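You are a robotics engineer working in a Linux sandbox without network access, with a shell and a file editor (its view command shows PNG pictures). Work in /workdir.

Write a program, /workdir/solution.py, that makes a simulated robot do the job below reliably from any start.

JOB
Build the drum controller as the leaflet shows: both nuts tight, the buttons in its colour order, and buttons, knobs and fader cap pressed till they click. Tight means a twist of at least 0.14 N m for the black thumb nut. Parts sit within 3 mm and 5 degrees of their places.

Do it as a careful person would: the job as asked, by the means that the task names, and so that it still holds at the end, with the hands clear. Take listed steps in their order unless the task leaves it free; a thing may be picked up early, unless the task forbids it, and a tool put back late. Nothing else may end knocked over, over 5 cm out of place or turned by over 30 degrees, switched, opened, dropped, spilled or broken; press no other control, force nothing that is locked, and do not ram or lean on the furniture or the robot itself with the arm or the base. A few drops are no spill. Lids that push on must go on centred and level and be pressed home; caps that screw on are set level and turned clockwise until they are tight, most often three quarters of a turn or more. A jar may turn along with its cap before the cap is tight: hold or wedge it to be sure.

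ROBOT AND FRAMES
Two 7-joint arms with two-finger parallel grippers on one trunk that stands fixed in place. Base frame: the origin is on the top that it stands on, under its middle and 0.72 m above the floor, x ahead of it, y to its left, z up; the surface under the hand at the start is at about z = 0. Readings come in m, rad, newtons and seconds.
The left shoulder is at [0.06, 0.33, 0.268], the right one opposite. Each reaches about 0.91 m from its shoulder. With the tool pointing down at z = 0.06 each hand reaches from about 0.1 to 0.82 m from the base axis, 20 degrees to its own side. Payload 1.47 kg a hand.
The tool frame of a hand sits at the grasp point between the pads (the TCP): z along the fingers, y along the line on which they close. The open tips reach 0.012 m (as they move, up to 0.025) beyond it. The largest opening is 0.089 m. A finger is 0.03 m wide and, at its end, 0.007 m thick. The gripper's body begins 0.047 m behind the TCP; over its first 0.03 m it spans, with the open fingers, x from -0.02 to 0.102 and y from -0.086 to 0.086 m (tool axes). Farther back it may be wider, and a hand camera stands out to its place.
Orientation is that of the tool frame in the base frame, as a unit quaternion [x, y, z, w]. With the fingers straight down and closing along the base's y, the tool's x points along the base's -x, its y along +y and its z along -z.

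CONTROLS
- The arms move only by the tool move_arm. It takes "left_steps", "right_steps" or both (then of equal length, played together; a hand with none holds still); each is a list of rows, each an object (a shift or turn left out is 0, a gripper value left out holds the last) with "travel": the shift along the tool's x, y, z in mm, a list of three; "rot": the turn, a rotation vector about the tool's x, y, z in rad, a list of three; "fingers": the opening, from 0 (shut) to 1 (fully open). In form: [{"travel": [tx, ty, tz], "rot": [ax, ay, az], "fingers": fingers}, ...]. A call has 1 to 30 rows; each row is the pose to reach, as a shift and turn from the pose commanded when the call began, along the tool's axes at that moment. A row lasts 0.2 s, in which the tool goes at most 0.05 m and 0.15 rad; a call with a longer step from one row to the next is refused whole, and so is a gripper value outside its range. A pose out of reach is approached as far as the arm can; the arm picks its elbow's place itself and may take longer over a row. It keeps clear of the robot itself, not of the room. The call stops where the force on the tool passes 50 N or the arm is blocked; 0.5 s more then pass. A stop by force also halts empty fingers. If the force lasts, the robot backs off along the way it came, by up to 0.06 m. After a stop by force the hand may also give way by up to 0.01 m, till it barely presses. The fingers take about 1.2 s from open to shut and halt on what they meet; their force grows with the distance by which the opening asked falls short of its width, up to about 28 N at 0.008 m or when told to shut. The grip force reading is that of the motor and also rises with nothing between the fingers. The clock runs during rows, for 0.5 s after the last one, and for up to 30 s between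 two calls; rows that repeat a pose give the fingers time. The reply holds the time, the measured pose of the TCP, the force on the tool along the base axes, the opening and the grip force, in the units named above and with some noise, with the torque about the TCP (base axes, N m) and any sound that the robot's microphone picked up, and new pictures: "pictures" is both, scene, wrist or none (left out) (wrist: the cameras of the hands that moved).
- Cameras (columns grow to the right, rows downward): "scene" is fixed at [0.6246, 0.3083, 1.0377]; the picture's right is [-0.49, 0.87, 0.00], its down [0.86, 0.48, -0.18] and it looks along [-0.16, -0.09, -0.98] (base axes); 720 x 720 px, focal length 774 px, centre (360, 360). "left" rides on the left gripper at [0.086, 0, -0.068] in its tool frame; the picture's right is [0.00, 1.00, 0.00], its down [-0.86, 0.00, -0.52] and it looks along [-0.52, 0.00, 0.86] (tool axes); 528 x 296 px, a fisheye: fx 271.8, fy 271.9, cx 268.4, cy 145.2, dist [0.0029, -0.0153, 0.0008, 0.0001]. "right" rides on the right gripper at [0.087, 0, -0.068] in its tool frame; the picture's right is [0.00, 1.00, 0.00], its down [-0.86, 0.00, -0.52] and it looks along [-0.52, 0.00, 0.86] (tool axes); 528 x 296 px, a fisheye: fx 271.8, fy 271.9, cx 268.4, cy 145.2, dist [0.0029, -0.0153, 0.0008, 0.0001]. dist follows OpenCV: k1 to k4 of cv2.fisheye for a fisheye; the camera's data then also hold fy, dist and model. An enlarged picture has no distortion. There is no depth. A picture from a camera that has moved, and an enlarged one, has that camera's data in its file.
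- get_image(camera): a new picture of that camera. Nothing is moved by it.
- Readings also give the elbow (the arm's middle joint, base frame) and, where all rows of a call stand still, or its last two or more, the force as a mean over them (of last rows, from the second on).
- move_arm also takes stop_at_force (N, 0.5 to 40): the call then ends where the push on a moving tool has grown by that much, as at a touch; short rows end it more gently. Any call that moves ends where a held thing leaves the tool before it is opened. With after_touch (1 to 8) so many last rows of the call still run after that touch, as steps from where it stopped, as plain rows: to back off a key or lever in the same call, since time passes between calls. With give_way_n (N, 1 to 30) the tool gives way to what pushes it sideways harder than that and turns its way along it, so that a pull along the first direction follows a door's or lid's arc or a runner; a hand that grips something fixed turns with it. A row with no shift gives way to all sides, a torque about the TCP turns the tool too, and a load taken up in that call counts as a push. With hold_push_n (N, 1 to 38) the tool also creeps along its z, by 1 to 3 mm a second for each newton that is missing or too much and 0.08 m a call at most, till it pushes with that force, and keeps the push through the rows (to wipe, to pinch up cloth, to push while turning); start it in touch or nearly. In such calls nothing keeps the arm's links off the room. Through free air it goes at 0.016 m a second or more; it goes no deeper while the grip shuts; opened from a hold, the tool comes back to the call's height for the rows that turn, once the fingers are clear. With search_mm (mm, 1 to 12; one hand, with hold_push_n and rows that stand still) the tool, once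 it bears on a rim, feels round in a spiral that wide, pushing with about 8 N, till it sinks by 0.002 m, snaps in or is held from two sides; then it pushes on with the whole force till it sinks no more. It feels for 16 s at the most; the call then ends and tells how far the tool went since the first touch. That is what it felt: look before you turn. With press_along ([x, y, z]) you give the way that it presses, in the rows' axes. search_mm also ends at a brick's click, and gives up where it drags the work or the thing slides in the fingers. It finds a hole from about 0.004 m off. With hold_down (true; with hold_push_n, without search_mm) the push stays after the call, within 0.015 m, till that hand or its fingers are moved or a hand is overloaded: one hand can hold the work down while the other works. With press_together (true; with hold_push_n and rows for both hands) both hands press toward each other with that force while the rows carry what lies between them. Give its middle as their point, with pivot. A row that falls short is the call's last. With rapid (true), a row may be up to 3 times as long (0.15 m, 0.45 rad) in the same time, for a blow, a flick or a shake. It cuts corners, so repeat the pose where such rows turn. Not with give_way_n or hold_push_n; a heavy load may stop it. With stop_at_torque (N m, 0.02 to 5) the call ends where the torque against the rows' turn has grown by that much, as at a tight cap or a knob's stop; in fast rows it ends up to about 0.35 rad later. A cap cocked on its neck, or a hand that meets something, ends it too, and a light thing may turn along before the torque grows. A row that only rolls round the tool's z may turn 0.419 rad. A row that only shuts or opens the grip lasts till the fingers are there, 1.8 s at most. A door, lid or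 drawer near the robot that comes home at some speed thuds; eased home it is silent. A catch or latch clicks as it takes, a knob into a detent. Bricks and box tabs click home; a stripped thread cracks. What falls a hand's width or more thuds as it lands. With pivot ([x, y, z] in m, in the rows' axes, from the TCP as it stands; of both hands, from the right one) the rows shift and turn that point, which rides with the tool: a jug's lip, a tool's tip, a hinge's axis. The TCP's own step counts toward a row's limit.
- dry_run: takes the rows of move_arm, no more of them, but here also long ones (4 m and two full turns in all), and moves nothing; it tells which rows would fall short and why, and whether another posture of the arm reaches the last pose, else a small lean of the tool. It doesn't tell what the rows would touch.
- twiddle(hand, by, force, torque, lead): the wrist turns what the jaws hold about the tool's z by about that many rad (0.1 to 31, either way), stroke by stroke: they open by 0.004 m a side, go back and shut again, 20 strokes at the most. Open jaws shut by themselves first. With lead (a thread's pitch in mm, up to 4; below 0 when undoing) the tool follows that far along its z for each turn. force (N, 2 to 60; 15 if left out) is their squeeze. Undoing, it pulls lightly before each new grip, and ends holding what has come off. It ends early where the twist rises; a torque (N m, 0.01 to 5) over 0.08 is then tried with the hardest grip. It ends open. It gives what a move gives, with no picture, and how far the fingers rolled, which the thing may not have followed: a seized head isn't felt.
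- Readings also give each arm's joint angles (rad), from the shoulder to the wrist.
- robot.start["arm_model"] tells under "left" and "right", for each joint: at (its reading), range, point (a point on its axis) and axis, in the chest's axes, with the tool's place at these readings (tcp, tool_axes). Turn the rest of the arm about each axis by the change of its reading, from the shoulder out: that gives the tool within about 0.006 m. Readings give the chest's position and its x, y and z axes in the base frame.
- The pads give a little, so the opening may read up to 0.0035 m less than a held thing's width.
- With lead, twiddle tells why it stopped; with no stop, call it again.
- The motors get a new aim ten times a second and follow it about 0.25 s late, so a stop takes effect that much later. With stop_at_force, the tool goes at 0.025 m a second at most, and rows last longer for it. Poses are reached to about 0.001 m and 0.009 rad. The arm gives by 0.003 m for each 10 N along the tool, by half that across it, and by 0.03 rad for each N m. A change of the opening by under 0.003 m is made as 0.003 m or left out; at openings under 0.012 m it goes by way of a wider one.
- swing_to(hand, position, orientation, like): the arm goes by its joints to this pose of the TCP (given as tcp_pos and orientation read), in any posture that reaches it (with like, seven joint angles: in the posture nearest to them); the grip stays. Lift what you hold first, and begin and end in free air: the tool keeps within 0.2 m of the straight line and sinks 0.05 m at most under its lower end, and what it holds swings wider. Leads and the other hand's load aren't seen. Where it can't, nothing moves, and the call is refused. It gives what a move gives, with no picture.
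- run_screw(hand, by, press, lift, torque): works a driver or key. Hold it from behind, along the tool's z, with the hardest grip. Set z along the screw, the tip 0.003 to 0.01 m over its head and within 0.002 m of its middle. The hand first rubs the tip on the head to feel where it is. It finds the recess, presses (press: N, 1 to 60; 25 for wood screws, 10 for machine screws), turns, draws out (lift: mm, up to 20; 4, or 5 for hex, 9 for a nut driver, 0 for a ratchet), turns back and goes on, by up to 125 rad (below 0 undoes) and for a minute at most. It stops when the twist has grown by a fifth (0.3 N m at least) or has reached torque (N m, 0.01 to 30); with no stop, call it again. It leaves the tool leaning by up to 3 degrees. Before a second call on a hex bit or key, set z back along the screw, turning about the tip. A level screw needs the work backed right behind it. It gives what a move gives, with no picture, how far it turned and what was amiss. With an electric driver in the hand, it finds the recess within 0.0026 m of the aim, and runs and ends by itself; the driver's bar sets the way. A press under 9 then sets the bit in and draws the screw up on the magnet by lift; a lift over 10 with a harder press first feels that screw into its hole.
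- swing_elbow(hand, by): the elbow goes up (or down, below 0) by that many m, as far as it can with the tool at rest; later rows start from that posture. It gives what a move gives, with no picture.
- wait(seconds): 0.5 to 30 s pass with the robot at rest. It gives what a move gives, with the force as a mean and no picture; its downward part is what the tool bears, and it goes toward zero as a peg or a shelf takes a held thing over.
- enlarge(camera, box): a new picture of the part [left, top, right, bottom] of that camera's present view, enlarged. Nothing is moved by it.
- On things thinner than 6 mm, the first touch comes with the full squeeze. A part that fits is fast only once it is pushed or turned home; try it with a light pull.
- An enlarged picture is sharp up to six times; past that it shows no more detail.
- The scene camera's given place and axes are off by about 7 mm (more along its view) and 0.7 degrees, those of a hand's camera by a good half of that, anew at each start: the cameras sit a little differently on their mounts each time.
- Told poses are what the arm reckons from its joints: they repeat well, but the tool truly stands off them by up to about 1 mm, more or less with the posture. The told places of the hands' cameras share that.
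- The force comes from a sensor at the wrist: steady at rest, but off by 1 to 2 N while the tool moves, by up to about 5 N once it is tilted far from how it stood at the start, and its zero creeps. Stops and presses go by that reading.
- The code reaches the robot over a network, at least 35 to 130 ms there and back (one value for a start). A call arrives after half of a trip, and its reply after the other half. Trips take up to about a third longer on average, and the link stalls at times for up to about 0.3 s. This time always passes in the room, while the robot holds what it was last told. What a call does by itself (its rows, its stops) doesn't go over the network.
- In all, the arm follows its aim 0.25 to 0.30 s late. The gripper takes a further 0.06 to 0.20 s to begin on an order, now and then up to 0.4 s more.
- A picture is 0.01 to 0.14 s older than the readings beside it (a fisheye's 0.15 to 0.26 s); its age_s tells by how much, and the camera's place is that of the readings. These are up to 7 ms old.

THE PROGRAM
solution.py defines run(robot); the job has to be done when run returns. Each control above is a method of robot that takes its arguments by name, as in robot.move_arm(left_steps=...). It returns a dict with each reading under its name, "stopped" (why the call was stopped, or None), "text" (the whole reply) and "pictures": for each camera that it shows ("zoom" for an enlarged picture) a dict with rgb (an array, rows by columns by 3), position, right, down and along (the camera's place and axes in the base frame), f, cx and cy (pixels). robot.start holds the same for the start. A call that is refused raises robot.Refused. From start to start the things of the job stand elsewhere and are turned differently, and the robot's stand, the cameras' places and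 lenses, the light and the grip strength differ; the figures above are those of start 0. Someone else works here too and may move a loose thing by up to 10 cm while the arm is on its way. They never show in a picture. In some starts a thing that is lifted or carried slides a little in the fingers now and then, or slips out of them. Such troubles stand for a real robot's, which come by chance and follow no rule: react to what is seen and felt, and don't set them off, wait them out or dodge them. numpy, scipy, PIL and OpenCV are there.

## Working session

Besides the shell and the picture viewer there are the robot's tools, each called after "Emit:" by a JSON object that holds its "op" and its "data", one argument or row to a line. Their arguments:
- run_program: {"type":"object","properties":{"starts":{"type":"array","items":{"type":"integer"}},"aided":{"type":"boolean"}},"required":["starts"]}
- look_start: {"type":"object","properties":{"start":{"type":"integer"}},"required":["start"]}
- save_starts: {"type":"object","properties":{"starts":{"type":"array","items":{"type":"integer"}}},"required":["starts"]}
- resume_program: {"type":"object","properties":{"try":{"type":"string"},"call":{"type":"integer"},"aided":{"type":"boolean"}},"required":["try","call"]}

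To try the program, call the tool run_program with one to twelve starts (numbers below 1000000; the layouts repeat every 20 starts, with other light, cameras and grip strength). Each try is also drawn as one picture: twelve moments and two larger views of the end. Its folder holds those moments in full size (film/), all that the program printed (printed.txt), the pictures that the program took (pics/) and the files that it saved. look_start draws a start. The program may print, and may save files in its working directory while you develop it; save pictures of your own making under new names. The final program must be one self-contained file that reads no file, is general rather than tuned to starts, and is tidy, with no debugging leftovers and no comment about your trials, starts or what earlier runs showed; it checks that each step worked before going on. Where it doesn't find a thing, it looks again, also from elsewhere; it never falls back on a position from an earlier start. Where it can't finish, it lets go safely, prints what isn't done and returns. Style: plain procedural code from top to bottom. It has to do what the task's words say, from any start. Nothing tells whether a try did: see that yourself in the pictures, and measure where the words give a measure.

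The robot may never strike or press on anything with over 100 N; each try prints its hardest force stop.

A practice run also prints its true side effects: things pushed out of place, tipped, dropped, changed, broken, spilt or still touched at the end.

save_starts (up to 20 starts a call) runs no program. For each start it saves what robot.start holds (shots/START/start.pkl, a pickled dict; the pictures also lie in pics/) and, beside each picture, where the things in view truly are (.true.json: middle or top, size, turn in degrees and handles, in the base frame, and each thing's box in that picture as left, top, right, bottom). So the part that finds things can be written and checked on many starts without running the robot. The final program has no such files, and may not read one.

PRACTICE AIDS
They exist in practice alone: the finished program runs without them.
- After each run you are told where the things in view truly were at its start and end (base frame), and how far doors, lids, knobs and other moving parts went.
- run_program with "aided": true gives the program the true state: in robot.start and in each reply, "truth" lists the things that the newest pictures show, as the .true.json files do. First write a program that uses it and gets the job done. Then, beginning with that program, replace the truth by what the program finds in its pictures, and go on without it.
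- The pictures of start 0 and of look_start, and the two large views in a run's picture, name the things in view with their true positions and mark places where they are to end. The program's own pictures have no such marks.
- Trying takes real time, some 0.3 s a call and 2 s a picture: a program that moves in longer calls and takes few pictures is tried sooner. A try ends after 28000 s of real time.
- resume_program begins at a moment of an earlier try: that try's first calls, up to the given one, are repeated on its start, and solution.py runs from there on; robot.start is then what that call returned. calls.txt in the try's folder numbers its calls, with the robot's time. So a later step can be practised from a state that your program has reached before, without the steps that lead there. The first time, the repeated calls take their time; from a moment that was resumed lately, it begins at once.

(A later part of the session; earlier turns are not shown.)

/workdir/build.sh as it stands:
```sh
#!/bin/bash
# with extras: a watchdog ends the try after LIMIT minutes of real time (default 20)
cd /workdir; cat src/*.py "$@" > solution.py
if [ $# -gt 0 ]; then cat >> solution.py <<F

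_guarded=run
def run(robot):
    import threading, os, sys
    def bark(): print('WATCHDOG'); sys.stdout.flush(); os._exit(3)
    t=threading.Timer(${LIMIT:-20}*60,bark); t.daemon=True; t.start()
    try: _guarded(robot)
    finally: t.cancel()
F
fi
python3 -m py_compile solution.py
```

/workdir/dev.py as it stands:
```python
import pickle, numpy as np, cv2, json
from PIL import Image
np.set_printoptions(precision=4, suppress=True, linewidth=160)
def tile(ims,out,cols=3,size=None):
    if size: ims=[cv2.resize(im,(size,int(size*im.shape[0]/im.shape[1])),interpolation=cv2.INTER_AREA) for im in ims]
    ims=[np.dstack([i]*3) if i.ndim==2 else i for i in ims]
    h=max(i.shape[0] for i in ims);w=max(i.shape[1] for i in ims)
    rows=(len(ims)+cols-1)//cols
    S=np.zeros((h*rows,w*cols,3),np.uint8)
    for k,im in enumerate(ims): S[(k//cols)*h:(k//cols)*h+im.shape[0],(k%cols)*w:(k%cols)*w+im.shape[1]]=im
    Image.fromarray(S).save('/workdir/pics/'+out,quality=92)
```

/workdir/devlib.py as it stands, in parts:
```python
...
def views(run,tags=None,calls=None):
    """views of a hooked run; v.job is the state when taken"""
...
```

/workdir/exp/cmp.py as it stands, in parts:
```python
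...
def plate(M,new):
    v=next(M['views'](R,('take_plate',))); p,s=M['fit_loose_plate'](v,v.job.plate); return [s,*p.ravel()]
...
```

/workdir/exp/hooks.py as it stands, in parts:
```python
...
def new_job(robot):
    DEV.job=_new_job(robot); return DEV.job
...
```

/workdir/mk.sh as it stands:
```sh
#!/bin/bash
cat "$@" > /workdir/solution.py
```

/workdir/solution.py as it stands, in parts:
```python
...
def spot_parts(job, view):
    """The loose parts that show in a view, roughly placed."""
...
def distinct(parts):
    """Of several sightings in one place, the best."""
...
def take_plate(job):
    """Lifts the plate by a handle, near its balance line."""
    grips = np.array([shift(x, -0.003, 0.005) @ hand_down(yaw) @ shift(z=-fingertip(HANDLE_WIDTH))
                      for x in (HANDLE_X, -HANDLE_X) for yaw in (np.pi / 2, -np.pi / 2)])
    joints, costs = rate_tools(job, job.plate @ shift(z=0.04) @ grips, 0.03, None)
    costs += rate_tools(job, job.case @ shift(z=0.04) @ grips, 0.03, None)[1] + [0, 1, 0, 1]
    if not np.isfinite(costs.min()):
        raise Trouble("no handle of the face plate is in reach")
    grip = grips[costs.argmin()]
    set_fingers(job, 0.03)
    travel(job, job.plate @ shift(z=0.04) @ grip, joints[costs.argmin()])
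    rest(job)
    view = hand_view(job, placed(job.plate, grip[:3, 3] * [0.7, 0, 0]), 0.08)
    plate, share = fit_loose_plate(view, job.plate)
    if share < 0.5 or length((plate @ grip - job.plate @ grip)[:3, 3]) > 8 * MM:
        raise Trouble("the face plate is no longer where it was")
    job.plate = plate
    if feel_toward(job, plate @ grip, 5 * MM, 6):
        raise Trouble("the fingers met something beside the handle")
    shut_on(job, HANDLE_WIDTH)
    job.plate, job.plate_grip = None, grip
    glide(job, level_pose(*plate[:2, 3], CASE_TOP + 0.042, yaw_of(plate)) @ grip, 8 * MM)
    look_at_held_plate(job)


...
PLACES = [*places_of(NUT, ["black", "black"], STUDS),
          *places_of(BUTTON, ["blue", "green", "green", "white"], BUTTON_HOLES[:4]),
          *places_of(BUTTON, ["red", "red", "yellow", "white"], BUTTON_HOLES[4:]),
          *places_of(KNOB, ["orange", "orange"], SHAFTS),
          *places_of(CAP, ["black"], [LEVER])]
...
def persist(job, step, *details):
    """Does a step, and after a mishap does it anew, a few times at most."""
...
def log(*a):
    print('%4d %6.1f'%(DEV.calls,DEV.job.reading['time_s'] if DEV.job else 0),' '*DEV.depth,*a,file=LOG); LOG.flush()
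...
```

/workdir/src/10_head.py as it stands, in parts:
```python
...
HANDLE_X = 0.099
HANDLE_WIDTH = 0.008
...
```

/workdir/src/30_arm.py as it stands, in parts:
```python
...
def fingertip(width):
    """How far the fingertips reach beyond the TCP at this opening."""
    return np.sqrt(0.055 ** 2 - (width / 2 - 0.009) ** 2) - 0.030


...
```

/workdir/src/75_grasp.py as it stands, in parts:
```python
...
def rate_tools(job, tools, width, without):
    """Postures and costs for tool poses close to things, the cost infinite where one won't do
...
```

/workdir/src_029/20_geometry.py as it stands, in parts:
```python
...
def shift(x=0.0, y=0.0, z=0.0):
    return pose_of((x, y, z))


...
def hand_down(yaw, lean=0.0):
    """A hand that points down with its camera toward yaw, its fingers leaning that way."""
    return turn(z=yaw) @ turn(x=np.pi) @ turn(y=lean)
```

Emit:
{"op": "run_program", "data": {
  "starts": [92,108,109,110,111,116,117,118,119,120,122,124]
}}

```text
start 92: the program ran to its end; ended at 1492 s after 781 calls; force stops 0; side effects: none; picture: runs/032_start92/film.png
truly, at the start (base frame, m): controller case middle [0.489, 0.21, 0.035], turned -175.0 degrees; face plate middle [0.75, 0.231, 0.038], turned -175.0 degrees; black thumb nut middle [0.203, 0.319, 0.016], turned 10.0 degrees; black thumb nut middle [0.2, 0.209, 0.016], turned -139.0 degrees; red drum button middle [0.544, 0.418, 0.014], turned -13.0 degrees; red drum button middle [0.723, 0.43, 0.014], turned -130.0 degrees; yellow drum button middle [0.214, 0.14, 0.024], turned 68.0 degrees; white drum button middle [0.588, 0.351, 0.024], turned -175.0 degrees; blue drum button middle [0.29, 0.267, 0.024], turned -96.0 degrees; green drum button middle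 [0.241, 0.359, 0.024], turned -91.0 degrees; green drum button middle [0.353, 0.361, 0.024], turned -63.0 degrees; white drum button middle [0.29, 0.362, 0.024], turned 29.0 degrees; orange encoder knob middle [0.218, 0.263, 0.018], turned -54.0 degrees; orange encoder knob middle [0.342, 0.158, 0.018], turned -139.0 degrees; fader cap middle [0.299, 0.139, 0.017], turned -175.0 degrees; leaflet middle [0.537, -0.065, 0.133], turned 175.0 degrees
truly, at the end (base frame, m): controller case middle [0.488, 0.209, 0.035], turned -176.0 degrees; face plate middle [0.489, 0.209, 0.06], turned -176.0 degrees; black thumb nut middle [0.393, 0.154, 0.055], turned -11.0 degrees; black thumb nut middle [0.59, 0.169, 0.055], turned -116.0 degrees; red drum button middle [0.548, 0.257, 0.045], turned 37.0 degrees; red drum button middle [0.506, 0.254, 0.045], turned -4.0 degrees; yellow drum button middle [0.464, 0.251, 0.045], turned 57.0 degrees; white drum button middle [0.422, 0.248, 0.045], turned 177.0 degrees; blue drum button middle [0.551, 0.215, 0.045], turned -179.0 degrees; green drum button middle [0.467, 0.209, 0.045], turned -62.0 degrees; green drum button middle [0.509, 0.212, 0.045], turned -154.0 degrees; white drum button middle [0.426, 0.206, 0.045], turned 25.0 degrees; orange encoder knob middle [0.51, 0.163, 0.059], turned -30.0 degrees; orange encoder knob middle [0.551, 0.166, 0.059], turned -82.0 degrees; fader cap middle [0.45, 0.158, 0.057], turned 4.0 degrees; blue work board middle [0.532, 0.238, 0.012], turned -175.0 degrees
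Mishap: the fader cap is no longer where it was.
The drum controller is built.

start 108: the program ran to its end; ended at 1397 s after 694 calls; force stops 0; side effects: none; picture: runs/032_start108/film.png
truly, at the start (base frame, m): controller case middle [0.524, 0.14, 0.035], turned 172.0 degrees; face plate middle [0.783, 0.103, 0.038], turned 172.0 degrees; black thumb nut middle [0.277, 0.315, 0.016], turned -132.0 degrees; black thumb nut middle [0.48, 0.338, 0.011], turned 175.0 degrees; red drum button middle [0.393, 0.312, 0.024], turned 77.0 degrees; red drum button middle [0.808, 0.217, 0.024], turned -119.0 degrees; yellow drum button middle [0.258, 0.146, 0.024], turned -5.0 degrees; white drum button middle [0.647, 0.243, 0.024], turned 103.0 degrees; blue drum button middle [0.604, 0.281, 0.024], turned 175.0 degrees; green drum button middle [0.723, 0.318, 0.014], turned 172.0 degrees; green drum button middle [0.868, 0.26, 0.024], turned -89.0 degrees; white drum button middle [0.546, 0.3, 0.024], turned 170.0 degrees; orange encoder knob middle [0.369, 0.26, 0.018], turned 61.0 degrees; orange encoder knob middle [0.344, 0.2, 0.018], turned -145.0 degrees; fader cap middle [0.445, 0.048, 0.017], turned -81.0 degrees; leaflet middle [0.442, -0.151, 0.133], turned 168.0 degrees
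truly, at the end (base frame, m): controller case middle [0.524, 0.14, 0.035], turned 171.0 degrees; face plate middle [0.524, 0.14, 0.06], turned 171.0 degrees; black thumb nut middle [0.419, 0.108, 0.055], turned -160.0 degrees; black thumb nut middle [0.614, 0.078, 0.055], turned -162.0 degrees; red drum button middle [0.593, 0.174, 0.045], turned 1.0 degrees; red drum button middle [0.552, 0.18, 0.045], turned 167.0 degrees; yellow drum button middle [0.51, 0.187, 0.045], turned 19.0 degrees; white drum button middle [0.469, 0.193, 0.045], turned 81.0 degrees; blue drum button middle [0.587, 0.132, 0.045], turned 79.0 degrees; green drum button middle [0.545, 0.139, 0.045], turned -102.0 degrees; green drum button middle [0.504, 0.145, 0.045], turned 179.0 degrees; white drum button middle [0.462, 0.151, 0.045], turned 159.0 degrees; orange encoder knob middle [0.534, 0.09, 0.059], turned 110.0 degrees; orange encoder knob middle [0.576, 0.084, 0.059], turned -93.0 degrees; fader cap middle [0.475, 0.099, 0.057], turned -9.0 degrees; blue work board middle [0.572, 0.159, 0.012], turned 172.0 degrees
The drum controller is built.

start 109: the program ran to its end; ended at 1364 s after 696 calls; force stops 0; side effects: none; picture: runs/032_start109/film.png
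truly, at the start (base frame, m): controller case middle [0.506, 0.118, 0.035], turned 174.0 degrees; face plate middle [0.767, 0.089, 0.038], turned 174.0 degrees; black thumb nut middle [0.215, 0.099, 0.016], turned -38.0 degrees; black thumb nut middle [0.375, 0.258, 0.016], turned 96.0 degrees; red drum button middle [0.459, 0.318, 0.014], turned -21.0 degrees; red drum button middle [0.818, 0.219, 0.024], turned -106.0 degrees; yellow drum button middle [0.226, 0.272, 0.024], turned -155.0 degrees; white drum button middle [0.726, 0.241, 0.024], turned 162.0 degrees; blue drum button middle [0.24, 0.207, 0.024], turned -110.0 degrees; green drum button middle [0.335, 0.192, 0.024], turned 14.0 degrees; green drum button middle [0.41, 0.296, 0.024], turned -105.0 degrees; white drum button middle [0.637, 0.226, 0.024], turned 78.0 degrees; orange encoder knob middle [0.284, 0.341, 0.01], turned -179.0 degrees; orange encoder knob middle [0.239, 0.141, 0.018], turned 144.0 degrees; fader cap middle [0.287, 0.093, 0.017], turned 134.0 degrees; leaflet middle [0.451, -0.168, 0.133], turned 178.0 degrees
truly, at the end (base frame, m): controller case middle [0.504, 0.118, 0.035], turned 173.0 degrees; face plate middle [0.505, 0.119, 0.06], turned 173.0 degrees; black thumb nut middle [0.4, 0.083, 0.055], turned -15.0 degrees; black thumb nut middle [0.597, 0.058, 0.055], turned 114.0 degrees; red drum button middle [0.573, 0.155, 0.045], turned 22.0 degrees; red drum button middle [0.531, 0.16, 0.045], turned 158.0 degrees; yellow drum button middle [0.489, 0.165, 0.045], turned -152.0 degrees; white drum button middle [0.448, 0.17, 0.045], turned 137.0 degrees; blue drum button middle [0.568, 0.113, 0.045], turned 158.0 degrees; green drum button middle [0.526,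 0.118, 0.045], turned -67.0 degrees; green drum button middle [0.484, 0.123, 0.045], turned -123.0 degrees; white drum button middle [0.443, 0.128, 0.045], turned 74.0 degrees; orange encoder knob middle [0.516, 0.068, 0.059], turned 33.0 degrees; orange encoder knob middle [0.558, 0.063, 0.059], turned -143.0 degrees; fader cap middle [0.457, 0.076, 0.057], turned 173.0 degrees; blue work board middle [0.554, 0.138, 0.012], turned 174.0 degrees
The drum controller is built.

start 110: the program ran to its end; ended at 1411 s after 736 calls; force stops 0; side effects: none; picture: runs/032_start110/film.png
truly, at the start (base frame, m): controller case middle [0.483, 0.17, 0.035], turned 180.0 degrees; face plate middle [0.745, 0.168, 0.038], turned 180.0 degrees; black thumb nut middle [0.246, 0.182, 0.016], turned 73.0 degrees; black thumb nut middle [0.293, 0.193, 0.016], turned 108.0 degrees; red drum button middle [0.271, 0.368, 0.014], turned 170.0 degrees; red drum button middle [0.517, 0.364, 0.015], turned 20.0 degrees; yellow drum button middle [0.184, 0.181, 0.024], turned -12.0 degrees; white drum button middle [0.586, 0.359, 0.014], turned -12.0 degrees; blue drum button middle [0.354, 0.288, 0.024], turned -73.0 degrees; green drum button middle [0.668, 0.311, 0.024], turned 69.0 degrees; green drum button middle [0.822, 0.276, 0.024], turned 144.0 degrees; white drum button middle [0.466, 0.278, 0.024], turned -84.0 degrees; orange encoder knob middle [0.358, 0.363, 0.01], turned -178.0 degrees; orange encoder knob middle [0.192, 0.251, 0.018], turned 93.0 degrees; fader cap middle [0.241, 0.131, 0.017], turned 86.0 degrees; leaflet middle [0.405, -0.131, 0.133], turned 171.0 degrees
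truly, at the end (base frame, m): controller case middle [0.483, 0.17, 0.035], turned 179.0 degrees; face plate middle [0.483, 0.169, 0.06], turned 179.0 degrees; black thumb nut middle [0.384, 0.123, 0.055], turned 62.0 degrees; black thumb nut middle [0.582, 0.12, 0.055], turned 107.0 degrees; red drum button middle [0.505, 0.213, 0.045], turned -81.0 degrees; red drum button middle [0.547, 0.212, 0.045], turned -79.0 degrees; yellow drum button middle [0.463, 0.214, 0.045], turned -7.0 degrees; white drum button middle [0.421, 0.214, 0.045], turned 120.0 degrees; blue drum button middle [0.546, 0.17, 0.045], turned -160.0 degrees; green drum button middle [0.504, 0.171, 0.045], turned 46.0 degrees; green drum button middle [0.462, 0.172, 0.045], turned 135.0 degrees; white drum button middle [0.42, 0.172, 0.045], turned -86.0 degrees; orange encoder knob middle [0.543, 0.121, 0.059], turned 37.0 degrees; orange encoder knob middle [0.501, 0.121, 0.059], turned 126.0 degrees; fader cap middle [0.441, 0.122, 0.057], turned 179.0 degrees; blue work board middle [0.529, 0.194, 0.012], turned 180.0 degrees
Mishap: the arm was stopped on its way (stopped (left hand): the held thing left the tool; the commanded pose is now the measured one).
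The drum controller is built.

start 111: the program ran to its end; ended at 1577 s after 848 calls; force stops 0; side effects: none; picture: runs/032_start111/film.png
truly, at the start (base frame, m): controller case middle [0.509, 0.138, 0.035], turned -98.0 degrees; face plate middle [0.771, 0.16, 0.038], turned 178.0 degrees; black thumb nut middle [0.559, 0.287, 0.016], turned -20.0 degrees; black thumb nut middle [0.281, 0.281, 0.016], turned -152.0 degrees; red drum button middle [0.393, 0.259, 0.024], turned -7.0 degrees; red drum button middle [0.782, 0.361, 0.014], turned -13.0 degrees; yellow drum button middle [0.234, 0.312, 0.024], turned -118.0 degrees; white drum button middle [0.487, 0.373, 0.014], turned 11.0 degrees; blue drum button middle [0.637, 0.324, 0.024], turned 112.0 degrees; green drum button middle [0.24, 0.197, 0.024], turned -24.0 degrees; green drum button middle [0.365, 0.165, 0.024], turned 87.0 degrees; white drum button middle [0.379, 0.317, 0.024], turned 25.0 degrees; orange encoder knob middle [0.237, 0.258, 0.018], turned 27.0 degrees; orange encoder knob middle [0.163, 0.195, 0.009], turned -146.0 degrees; fader cap middle [0.384, 0.038, 0.011], turned -2.0 degrees; leaflet middle [0.515, -0.154, 0.133], turned 166.0 degrees
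truly, at the end (base frame, m): controller case middle [0.51, 0.138, 0.035], turned -97.0 degrees; face plate middle [0.51, 0.138, 0.06], turned -98.0 degrees; black thumb nut middle [0.57, 0.23, 0.055], turned -174.0 degrees; black thumb nut middle [0.545, 0.034, 0.055], turned -123.0 degrees; red drum button middle [0.474, 0.206, 0.045], turned 2.0 degrees; red drum button middle [0.469, 0.165, 0.045], turned 109.0 degrees; yellow drum button middle [0.463, 0.123, 0.045], turned -110.0 degrees; white drum button middle [0.458, 0.081, 0.045], turned -135.0 degrees; blue drum button middle [0.516, 0.201, 0.045], turned 46.0 degrees; green drum button middle [0.505, 0.117, 0.045], turned 8.0 degrees; green drum button middle [0.51, 0.159, 0.045], turned 47.0 degrees; white drum button middle [0.499, 0.076, 0.045], turned 73.0 degrees; orange encoder knob middle [0.565, 0.192, 0.059], turned -28.0 degrees; orange encoder knob middle [0.56, 0.15, 0.059], turned 175.0 degrees; fader cap middle [0.552, 0.09, 0.057], turned -97.0 degrees; blue work board middle [0.556, 0.192, 0.012], turned 178.0 degrees
Mishap: the arm was stopped on its way (stopped (left hand): the held thing left the tool; the commanded pose is now the measured one).
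Mishap: the arm was stopped on its way (stopped (left hand): the held thing left the tool; the commanded pose is now the measured one).
The drum controller is built.

start 116: the program ran to its end; ended at 1559 s after 815 calls; force stops 0; side effects: none; picture: runs/032_start116/film.png
truly, at the start (base frame, m): controller case middle [0.455, 0.227, 0.035], turned -176.0 degrees; face plate middle [0.716, 0.245, 0.038], turned -176.0 degrees; black thumb nut middle [0.29, 0.407, 0.011], turned -177.0 degrees; black thumb nut middle [0.141, 0.182, 0.011], turned 102.0 degrees; red drum button middle [0.228, 0.287, 0.024], turned 152.0 degrees; red drum button middle [0.765, 0.404, 0.024], turned -71.0 degrees; yellow drum button middle [0.166, 0.401, 0.014], turned 12.0 degrees; white drum button middle [0.377, 0.425, 0.014], turned -6.0 degrees; blue drum button middle [0.551, 0.425, 0.014], turned 148.0 degrees; green drum button middle [0.316, 0.351, 0.024], turned -176.0 degrees; green drum button middle [0.494, 0.397, 0.024], turned -82.0 degrees; white drum button middle [0.224, 0.337, 0.024], turned 101.0 degrees; orange encoder knob middle [0.565, 0.371, 0.018], turned -88.0 degrees; orange encoder knob middle [0.185, 0.241, 0.018], turned -19.0 degrees; fader cap middle [0.361, 0.081, 0.007], turned 138.0 degrees; leaflet middle [0.521, -0.093, 0.133], turned -157.0 degrees
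truly, at the end (base frame, m): controller case middle [0.454, 0.228, 0.035], turned -177.0 degrees; face plate middle [0.455, 0.228, 0.06], turned -177.0 degrees; black thumb nut middle [0.556, 0.185, 0.055], turned 66.0 degrees; black thumb nut middle [0.358, 0.175, 0.055], turned -147.0 degrees; red drum button middle [0.473, 0.273, 0.045], turned 116.0 degrees; red drum button middle [0.515, 0.276, 0.045], turned -163.0 degrees; yellow drum button middle [0.431, 0.271, 0.045], turned -156.0 degrees; white drum button middle [0.39, 0.269, 0.045], turned 163.0 degrees; blue drum button middle [0.518, 0.234, 0.045], turned -165.0 degrees; green drum button middle [0.434, 0.229, 0.045], turned 153.0 degrees; green drum button middle [0.476, 0.231, 0.045], turned -165.0 degrees; white drum button middle [0.392, 0.227, 0.045], turned 126.0 degrees; orange encoder knob middle [0.517, 0.183, 0.059], turned -56.0 degrees; orange encoder knob middle [0.475, 0.181, 0.059], turned 65.0 degrees; fader cap middle [0.415, 0.178, 0.057], turned 3.0 degrees; blue work board middle [0.499, 0.255, 0.012], turned -176.0 degrees
The drum controller is built.

start 117: the program ran to its end; ended at 1407 s after 736 calls; force stops 0; side effects: none; picture: runs/032_start117/film.png
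truly, at the start (base frame, m): controller case middle [0.48, 0.206, 0.035], turned -178.0 degrees; face plate middle [0.742, 0.217, 0.038], turned -178.0 degrees; black thumb nut middle [0.23, 0.294, 0.016], turned 58.0 degrees; black thumb nut middle [0.241, 0.403, 0.007], turned 169.0 degrees; red drum button middle [0.71, 0.333, 0.024], turned -132.0 degrees; red drum button middle [0.456, 0.342, 0.024], turned -156.0 degrees; yellow drum button middle [0.207, 0.242, 0.024], turned 132.0 degrees; white drum button middle [0.695, 0.415, 0.014], turned -174.0 degrees; blue drum button middle [0.559, 0.409, 0.014], turned -5.0 degrees; green drum button middle [0.292, 0.331, 0.024], turned -148.0 degrees; green drum button middle [0.801, 0.369, 0.024], turned -173.0 degrees; white drum button middle [0.511, 0.332, 0.024], turned 168.0 degrees; orange encoder knob middle [0.124, 0.245, 0.009], turned 60.0 degrees; orange encoder knob middle [0.358, 0.345, 0.018], turned 106.0 degrees; fader cap middle [0.329, 0.146, 0.017], turned 49.0 degrees; leaflet middle [0.519, -0.073, 0.133], turned 172.0 degrees
truly, at the end (base frame, m): controller case middle [0.48, 0.207, 0.035], turned -178.0 degrees; face plate middle [0.48, 0.207, 0.06], turned -178.0 degrees; black thumb nut middle [0.581, 0.162, 0.055], turned 100.0 degrees; black thumb nut middle [0.383, 0.155, 0.055], turned -8.0 degrees; red drum button middle [0.5, 0.251, 0.045], turned 150.0 degrees; red drum button middle [0.542, 0.253, 0.045], turned 113.0 degrees; yellow drum button middle [0.458, 0.25, 0.045], turned 171.0 degrees; white drum button middle [0.416, 0.248, 0.045], turned -16.0 degrees; blue drum button middle [0.543, 0.211, 0.045], turned 78.0 degrees; green drum button middle [0.501,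 0.209, 0.045], turned 158.0 degrees; green drum button middle [0.459, 0.208, 0.045], turned -179.0 degrees; white drum button middle [0.417, 0.206, 0.045], turned 164.0 degrees; orange encoder knob middle [0.5, 0.159, 0.059], turned 139.0 degrees; orange encoder knob middle [0.542, 0.161, 0.059], turned 144.0 degrees; fader cap middle [0.44, 0.157, 0.057], turned 1.0 degrees; blue work board middle [0.524, 0.233, 0.012], turned -178.0 degrees
The drum controller is built.

start 118: the program ran to its end; ended at 1605 s after 850 calls; force stops 0; side effects: none; picture: runs/032_start118/film.png
truly, at the start (base frame, m): controller case middle [0.492, 0.111, 0.035], turned 174.0 degrees; face plate middle [0.752, 0.083, 0.038], turned 174.0 degrees; black thumb nut middle [0.25, 0.177, 0.016], turned 59.0 degrees; black thumb nut middle [0.198, 0.116, 0.016], turned -131.0 degrees; red drum button middle [0.238, 0.288, 0.024], turned 103.0 degrees; red drum button middle [0.72, 0.199, 0.024], turned -161.0 degrees; yellow drum button middle [0.318, 0.3, 0.024], turned -104.0 degrees; white drum button middle [0.293, 0.228, 0.024], turned -17.0 degrees; blue drum button middle [0.652, 0.294, 0.014], turned -42.0 degrees; green drum button middle [0.345, 0.224, 0.024], turned 69.0 degrees; green drum button middle [0.41, 0.318, 0.015], turned 133.0 degrees; white drum button middle [0.489, 0.22, 0.024], turned -53.0 degrees; orange encoder knob middle [0.549, 0.299, 0.009], turned -39.0 degrees; orange encoder knob middle [0.18, 0.19, 0.01], turned -90.0 degrees; fader cap middle [0.373, 0.006, 0.017], turned 54.0 degrees; leaflet middle [0.41, -0.179, 0.133], turned 166.0 degrees
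truly, at the end (base frame, m): controller case middle [0.492, 0.11, 0.035], turned 174.0 degrees; face plate middle [0.492, 0.11, 0.06], turned 174.0 degrees; black thumb nut middle [0.585, 0.052, 0.055], turned 95.0 degrees; black thumb nut middle [0.388, 0.074, 0.055], turned -111.0 degrees; red drum button middle [0.517, 0.151, 0.045], turned 46.0 degrees; red drum button middle [0.559, 0.147, 0.045], turned 130.0 degrees; yellow drum button middle [0.475, 0.156, 0.045], turned -116.0 degrees; white drum button middle [0.434, 0.16, 0.045], turned -95.0 degrees; blue drum button middle [0.554, 0.105, 0.045], turned 55.0 degrees; green drum button middle [0.513, 0.11, 0.045], turned -10.0 degrees; green drum button middle [0.471, 0.114, 0.045], turned 118.0 degrees; white drum button middle [0.429, 0.119, 0.045], turned -59.0 degrees; orange encoder knob middle [0.546, 0.056, 0.059], turned -100.0 degrees; orange encoder knob middle [0.505, 0.061, 0.059], turned 66.0 degrees; fader cap middle [0.445, 0.067, 0.057], turned 174.0 degrees; blue work board middle [0.539, 0.131, 0.012], turned 174.0 degrees
Mishap: the arm was stopped on its way (stopped (left hand): the held thing left the tool; the commanded pose is now the measured one).
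Mishap: the arm was stopped on its way (stopped (left hand): the held thing left the tool; the commanded pose is now the measured one).
The drum controller is built.

start 119: the program ran to its end; ended at 1573 s after 817 calls; force stops 0; side effects: none; picture: runs/032_start119/film.png
truly, at the start (base frame, m): controller case middle [0.497, 0.154, 0.035], turned 175.0 degrees; face plate middle [0.758, 0.13, 0.038], turned 175.0 degrees; black thumb nut middle [0.474, 0.341, 0.009], turned 168.0 degrees; black thumb nut middle [0.298, 0.362, 0.007], turned -45.0 degrees; red drum button middle [0.245, 0.262, 0.024], turned 46.0 degrees; red drum button middle [0.603, 0.276, 0.024], turned -123.0 degrees; yellow drum button middle [0.325, 0.213, 0.024], turned 27.0 degrees; white drum button middle [0.542, 0.28, 0.024], turned -5.0 degrees; blue drum button middle [0.677, 0.341, 0.014], turned 170.0 degrees; green drum button middle [0.314, 0.139, 0.024], turned 45.0 degrees; green drum button middle [0.821, 0.317, 0.014], turned -7.0 degrees; white drum button middle [0.396, 0.295, 0.024], turned -42.0 degrees; orange encoder knob middle [0.365, 0.366, 0.01], turned 161.0 degrees; orange encoder knob middle [0.215, 0.206, 0.018], turned -160.0 degrees; fader cap middle [0.347, 0.079, 0.017], turned -60.0 degrees; leaflet middle [0.461, -0.157, 0.133], turned 179.0 degrees
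truly, at the end (base frame, m): controller case middle [0.493, 0.152, 0.035], turned 172.0 degrees; face plate middle [0.494, 0.152, 0.06], turned 172.0 degrees; black thumb nut middle [0.584, 0.09, 0.055], turned -8.0 degrees; black thumb nut middle [0.388, 0.118, 0.055], turned -105.0 degrees; red drum button middle [0.52, 0.193, 0.045], turned 63.0 degrees; red drum button middle [0.562, 0.187, 0.045], turned 140.0 degrees; yellow drum button middle [0.479, 0.199, 0.045], turned 30.0 degrees; white drum button middle [0.437, 0.204, 0.045], turned -20.0 degrees; blue drum button middle [0.556, 0.145, 0.045], turned -154.0 degrees; green drum button middle [0.515, 0.151, 0.045], turned 0.0 degrees; green drum button middle [0.473, 0.157, 0.045], turned 180.0 degrees; white drum button middle [0.431, 0.163, 0.045], turned -57.0 degrees; orange encoder knob middle [0.546, 0.096, 0.059], turned -16.0 degrees; orange encoder knob middle [0.504, 0.102, 0.059], turned -70.0 degrees; fader cap middle [0.445, 0.11, 0.057], turned 172.0 degrees; blue work board middle [0.545, 0.174, 0.012], turned 175.0 degrees
Mishap: the arm was stopped on its way (stopped (left hand): the held thing left the tool; the commanded pose is now the measured one).
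The drum controller is built.

start 120: the program ran to its end; ended at 1217 s after 605 calls; force stops 0; side effects: none; picture: runs/032_start120/film.png
truly, at the start (base frame, m): controller case middle [0.51, 0.133, 0.035], turned 175.0 degrees; face plate middle [0.771, 0.11, 0.038], turned 175.0 degrees; black thumb nut middle [0.325, 0.337, 0.011], turned 176.0 degrees; black thumb nut middle [0.352, 0.123, 0.016], turned 65.0 degrees; red drum button middle [0.467, 0.297, 0.024], turned -108.0 degrees; red drum button middle [0.797, 0.262, 0.024], turned -152.0 degrees; yellow drum button middle [0.308, 0.209, 0.024], turned 6.0 degrees; white drum button middle [0.642, 0.274, 0.024], turned 155.0 degrees; blue drum button middle [0.588, 0.287, 0.024], turned 10.0 degrees; green drum button middle [0.384, 0.289, 0.024], turned 21.0 degrees; green drum button middle [0.694, 0.278, 0.024], turned -141.0 degrees; white drum button middle [0.512, 0.267, 0.024], turned 175.0 degrees; orange encoder knob middle [0.208, 0.117, 0.018], turned 126.0 degrees; orange encoder knob middle [0.236, 0.231, 0.018], turned 108.0 degrees; fader cap middle [0.355, 0.04, 0.017], turned -129.0 degrees; leaflet middle [0.387, -0.169, 0.133], turned 169.0 degrees
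truly, at the end (base frame, m): controller case middle [0.51, 0.133, 0.035], turned 175.0 degrees; face plate middle [0.51, 0.133, 0.06], turned 175.0 degrees; black thumb nut middle [0.407, 0.095, 0.055], turned 6.0 degrees; black thumb nut middle [0.604, 0.076, 0.055], turned 57.0 degrees; red drum button middle [0.577, 0.171, 0.045], turned 166.0 degrees; red drum button middle [0.535, 0.175, 0.045], turned 136.0 degrees; yellow drum button middle [0.493, 0.179, 0.045], turned -42.0 degrees; white drum button middle [0.452, 0.182, 0.045], turned 148.0 degrees; blue drum button middle [0.573, 0.129, 0.045], turned -83.0 degrees; green drum button middle [0.531, 0.133, 0.045], turned -51.0 degrees; green drum button middle [0.49, 0.137, 0.045], turned -155.0 degrees; white drum button middle [0.448, 0.141, 0.045], turned 170.0 degrees; orange encoder knob middle [0.565, 0.08, 0.059], turned -132.0 degrees; orange encoder knob middle [0.523, 0.084, 0.059], turned 173.0 degrees; fader cap middle [0.464, 0.089, 0.057], turned -5.0 degrees; blue work board middle [0.557, 0.154, 0.012], turned 175.0 degrees
The drum controller is built.

start 122: the program ran to its end; ended at 1281 s after 661 calls; force stops 0; side effects: none; picture: runs/032_start122/film.png
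truly, at the start (base frame, m): controller case middle [0.492, 0.131, 0.035], turned -104.0 degrees; face plate middle [0.713, 0.113, 0.038], turned 171.0 degrees; black thumb nut middle [0.149, 0.245, 0.011], turned 81.0 degrees; black thumb nut middle [0.254, 0.153, 0.016], turned -6.0 degrees; red drum button middle [0.264, 0.234, 0.024], turned 117.0 degrees; red drum button middle [0.752, 0.255, 0.024], turned 134.0 degrees; yellow drum button middle [0.322, 0.304, 0.024], turned 19.0 degrees; white drum button middle [0.387, 0.22, 0.024], turned -45.0 degrees; blue drum button middle [0.651, 0.273, 0.024], turned 62.0 degrees; green drum button middle [0.22, 0.3, 0.024], turned -129.0 degrees; green drum button middle [0.517, 0.34, 0.014], turned -176.0 degrees; white drum button middle [0.467, 0.289, 0.024], turned 171.0 degrees; orange encoder knob middle [0.35, 0.162, 0.018], turned -79.0 degrees; orange encoder knob middle [0.263, 0.355, 0.018], turned -179.0 degrees; fader cap middle [0.346, 0.072, 0.017], turned -139.0 degrees; blue work board middle [0.503, 0.173, 0.012], turned 171.0 degrees
truly, at the end (base frame, m): controller case middle [0.492, 0.131, 0.035], turned -104.0 degrees; face plate middle [0.492, 0.131, 0.06], turned -104.0 degrees; black thumb nut middle [0.515, 0.023, 0.055], turned -114.0 degrees; black thumb nut middle [0.563, 0.215, 0.055], turned -64.0 degrees; red drum button middle [0.464, 0.203, 0.045], turned 143.0 degrees; red drum button middle [0.454, 0.162, 0.045], turned 120.0 degrees; yellow drum button middle [0.444, 0.121, 0.045], turned 18.0 degrees; white drum button middle [0.475, 0.07, 0.045], turned 20.0 degrees; blue drum button middle [0.505, 0.193, 0.045], turned -7.0 degrees; green drum button middle [0.485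, 0.111, 0.045], turned -77.0 degrees; green drum button middle [0.495, 0.152, 0.045], turned -72.0 degrees; white drum button middle [0.434, 0.08, 0.045], turned 110.0 degrees; orange encoder knob middle [0.553, 0.177, 0.059], turned -134.0 degrees; orange encoder knob middle [0.543, 0.137, 0.059], turned 96.0 degrees; fader cap middle [0.529, 0.078, 0.057], turned -104.0 degrees; blue work board middle [0.504, 0.173, 0.012], turned 171.0 degrees
The drum controller is built.

start 124: the program ran to its end; ended at 1553 s after 822 calls; force stops 0; side effects: none; picture: runs/032_start124/film.png
truly, at the start (base frame, m): controller case middle [0.447, 0.228, 0.035], turned -179.0 degrees; face plate middle [0.709, 0.234, 0.038], turned -179.0 degrees; black thumb nut middle [0.168, 0.351, 0.016], turned 179.0 degrees; black thumb nut middle [0.245, 0.387, 0.016], turned 121.0 degrees; red drum button middle [0.63, 0.35, 0.024], turned 0.0 degrees; red drum button middle [0.599, 0.424, 0.014], turned 3.0 degrees; yellow drum button middle [0.321, 0.357, 0.024], turned 97.0 degrees; white drum button middle [0.518, 0.339, 0.024], turned -143.0 degrees; blue drum button middle [0.313, 0.419, 0.014], turned -143.0 degrees; green drum button middle [0.403, 0.431, 0.014], turned 142.0 degrees; green drum button middle [0.676, 0.432, 0.014], turned -170.0 degrees; white drum button middle [0.237, 0.242, 0.024], turned 5.0 degrees; orange encoder knob middle [0.214, 0.329, 0.018], turned -87.0 degrees; orange encoder knob middle [0.174, 0.19, 0.018], turned 66.0 degrees; fader cap middle [0.318, 0.123, 0.017], turned 43.0 degrees; leaflet middle [0.544, -0.064, 0.133], turned -177.0 degrees
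truly, at the end (base frame, m): controller case middle [0.447, 0.229, 0.035], turned -179.0 degrees; face plate middle [0.447, 0.229, 0.06], turned -179.0 degrees; black thumb nut middle [0.348, 0.18, 0.055], turned 171.0 degrees; black thumb nut middle [0.546, 0.182, 0.055], turned 121.0 degrees; red drum button middle [0.51, 0.274, 0.045], turned -90.0 degrees; red drum button middle [0.468, 0.273, 0.045], turned 145.0 degrees; yellow drum button middle [0.426, 0.273, 0.045], turned 79.0 degrees; white drum button middle [0.384, 0.272, 0.045], turned -145.0 degrees; blue drum button middle [0.51, 0.232, 0.045], turned 1.0 degrees; green drum button middle [0.468, 0.231, 0.045], turned -155.0 degrees; green drum button middle [0.426, 0.231, 0.045], turned -2.0 degrees; white drum button middle [0.384, 0.23, 0.045], turned 27.0 degrees; orange encoder knob middle [0.507, 0.181, 0.059], turned -106.0 degrees; orange encoder knob middle [0.465, 0.181, 0.059], turned 167.0 degrees; fader cap middle [0.405, 0.18, 0.057], turned 0.0 degrees; blue work board middle [0.492, 0.254, 0.012], turned -179.0 degrees
Mishap: the arm was stopped on its way (stopped (left hand): the held thing left the tool; the commanded pose is now the measured one).
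The drum controller is built.
```

```bash
cd /workdir && ./build.sh && cp solution.py solution_032.py && rm -rf src_032 && cp -r src src_032; python3 - <<'E'
import glob,re
for f in sorted(glob.glob('/workdir/runs/032_*/log.txt')):
    L=open(f).read().split('\n')
    for i,l in enumerate(L):
        if '* ' in l and 'left the tool' in l:
            th=[x for x in L[:i] if re.search(r'take_hold \w',x)][-1]
            nxt=[x for x in L[i:] if re.search(r'take_hold \w',x)][0]
            print(f[14:26],re.sub(' +',' ',th)[:105],'|',l[:5],re.search(r'tcp \[[^]]*\]',l)[0],'|',re.sub(' +',' ',nxt)[:72])
    print(f[14:26],'search',sum('search_mm' in l for l in L),'refused',sum('REFUSED' in l for l in L),'min share',min(max(map(float,re.search(r'-> \[([^]]*)\]',l)[1].split())) for l in L if 'refit_work' in l))
E
```

```text
032_start108 search 0 refused 0 min share 0.91
032_start109 search 4 refused 1 min share 0.92
032_start110  301 744.9 score in take_hold 0.94 |  307  tcp [641.8 270.7 131.9] |  350 818.2 take_hold green button [656. 295. 24.] t0 s0.86 lean 0 w23 co
032_start110 search 0 refused 0 min share 0.88
032_start111  377 863.6 score in take_hold 0.93 |  382  tcp [329.1 135.6 111.3] |  432 946.9 take_hold green button [297. 147. 24.] t0 s0.87 lean 0 w23 co
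032_start111  751 1432.2 score in take_hold 0.80 |  755  tcp [368.5  65.6  73.1] |  799 1500.2 take_hold black fader cap [370. 90. 16.] t89 s0.78 lean 40 w
032_start111 search 0 refused 0 min share 0.95
032_start116 search 3 refused 0 min share 0.95
032_start117 search 0 refused 0 min share 0.96
032_start118  292 755.7 score in take_hold 0.82 |  298  tcp [621.  197.6 157.7] |  359 857.3 take_hold blue button [629. 209. 24.] t0 s0.73 lean 0 w23 cos
032_start118  611 1241.7 score in take_hold 0.89 |  617  tcp [413.9 169.4 146.8] |  668 1325.9 take_hold white button [208. 117. 23.] t81 s0.75 lean 21 w29
032_start118 search 0 refused 1 min share 0.97
032_start119  547 1164.7 score in take_hold 0.94 |  552  tcp [363.6 138.4 133.9] |  593 1229.2 take_hold red button [334. 133. 24.] t0 s0.79 lean 0 w23 cos
032_start119 search 2 refused 0 min share 0.92
032_start120 search 1 refused 0 min share 0.89
032_start122 search 0 refused 0 min share 0.93
032_start124  618 1240.8 score in take_hold 0.83 |  622  tcp [329.2 352.9  76.1] |  665 1313.4 take_hold orange knob [318. 366. 17.] t178 s0.80 lean 25 w20
032_start124 search 0 refused 1 min share 0.92
032_start92/ search 0 refused 0 min share 0.83
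```

```bash
cd /workdir && cat > exp/d32a.py <<'E'
from devlib import *
np.set_printoptions(precision=1,suppress=True,linewidth=200)
grips=np.array([shift(x,-0.003,0.005)@hand_down(yaw)@shift(z=-fingertip(HANDLE_WIDTH)) for x in (HANDLE_X,-HANDLE_X) for yaw in (np.pi/2,-np.pi/2)])
seen=set()
for run in sorted(glob.glob('runs/032_*')+glob.glob('runs/029_*')):
    s=int(run.split('start')[1])%20
    if s in seen: continue
    seen.add(s)
    job=next(views(run[5:],tags=['take_plate'])).job; seq=[]
    for k in range(4):
        _,c=rate_tools(job,job.plate@shift(z=.04)@grips,.03,None); j,c2=rate_tools(job,job.case@shift(z=.04)@grips,.03,None); c=c+c2+[0,1,0,1]
        if k==0: c0=c
        seq.append(int(c.argmin())); job.failed_in.append(j[c.argmin()])
    print(s,c0,seq)
E
timeout 550 python3 -c "exec(open('exp/d32a.py').read())"
```

```text
1 [0.1 1.3 inf inf] [0, 1, 0, 1]
3 [0.1 1.3 inf inf] [0, 1, 0, 1]
4 [0.1 1.3 inf inf] [0, 1, 0, 1]
5 [0.1 1.3 inf inf] [0, 1, 0, 1]
6 [0.1 1.3 inf inf] [0, 1, 0, 1]
7 [0.1 1.3 inf inf] [0, 1, 0, 1]
12 [0.1 1.3 inf inf] [0, 1, 0, 1]
13 [0.2 1.2 inf inf] [0, 1, 0, 1]
14 [0.1 1.3 inf inf] [0, 1, 0, 1]
15 [0.1 1.3 inf inf] [0, 1, 0, 1]
16 [0.1 1.3 inf inf] [0, 1, 0, 1]
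18 [0.1 1.3 inf inf] [0, 1, 0, 1]
8 [0.1 1.3 inf inf] [0, 1, 0, 1]
9 [0.1 1.3 inf inf] [0, 1, 0, 1]
10 [0.1 1.3 inf inf] [0, 1, 0, 1]
11 [0.1 2.5 inf inf] [0, 1, 0, 1]
17 [0.1 1.3 inf inf] [0, 1, 0, 1]
19 [0.1 1.3 inf inf] [0, 1, 0, 1]
0 [0.1 1.3 inf inf] [0, 1, 0, 1]
2 [0.1 2.8 inf inf] [0, 1, 0, 1]
```

```bash
cd /workdir && cat > exp/p33.py <<'E'

PLACES_ALL=PLACES
def take_stock(job,views): job.parts=distinct([p for v in views for p in spot_parts(job,v) if p.score>0.5])
def run(robot):
    job=new_job(robot)
    print(persist(job,look_around) and persist(job,lay_plate))
E
LIMIT=20 ./build.sh exp/p33.py exp/hooks.py && python3 - <<'E'
s=open('/workdir/solution.py').read(); assert s.count('+ [0, 1, 0, 1]')==1
open('/workdir/solution.py','w').write(s.replace('+ [0, 1, 0, 1]','+ [100, 1, 0, 1]'))
E
```

```text
(no output)
```

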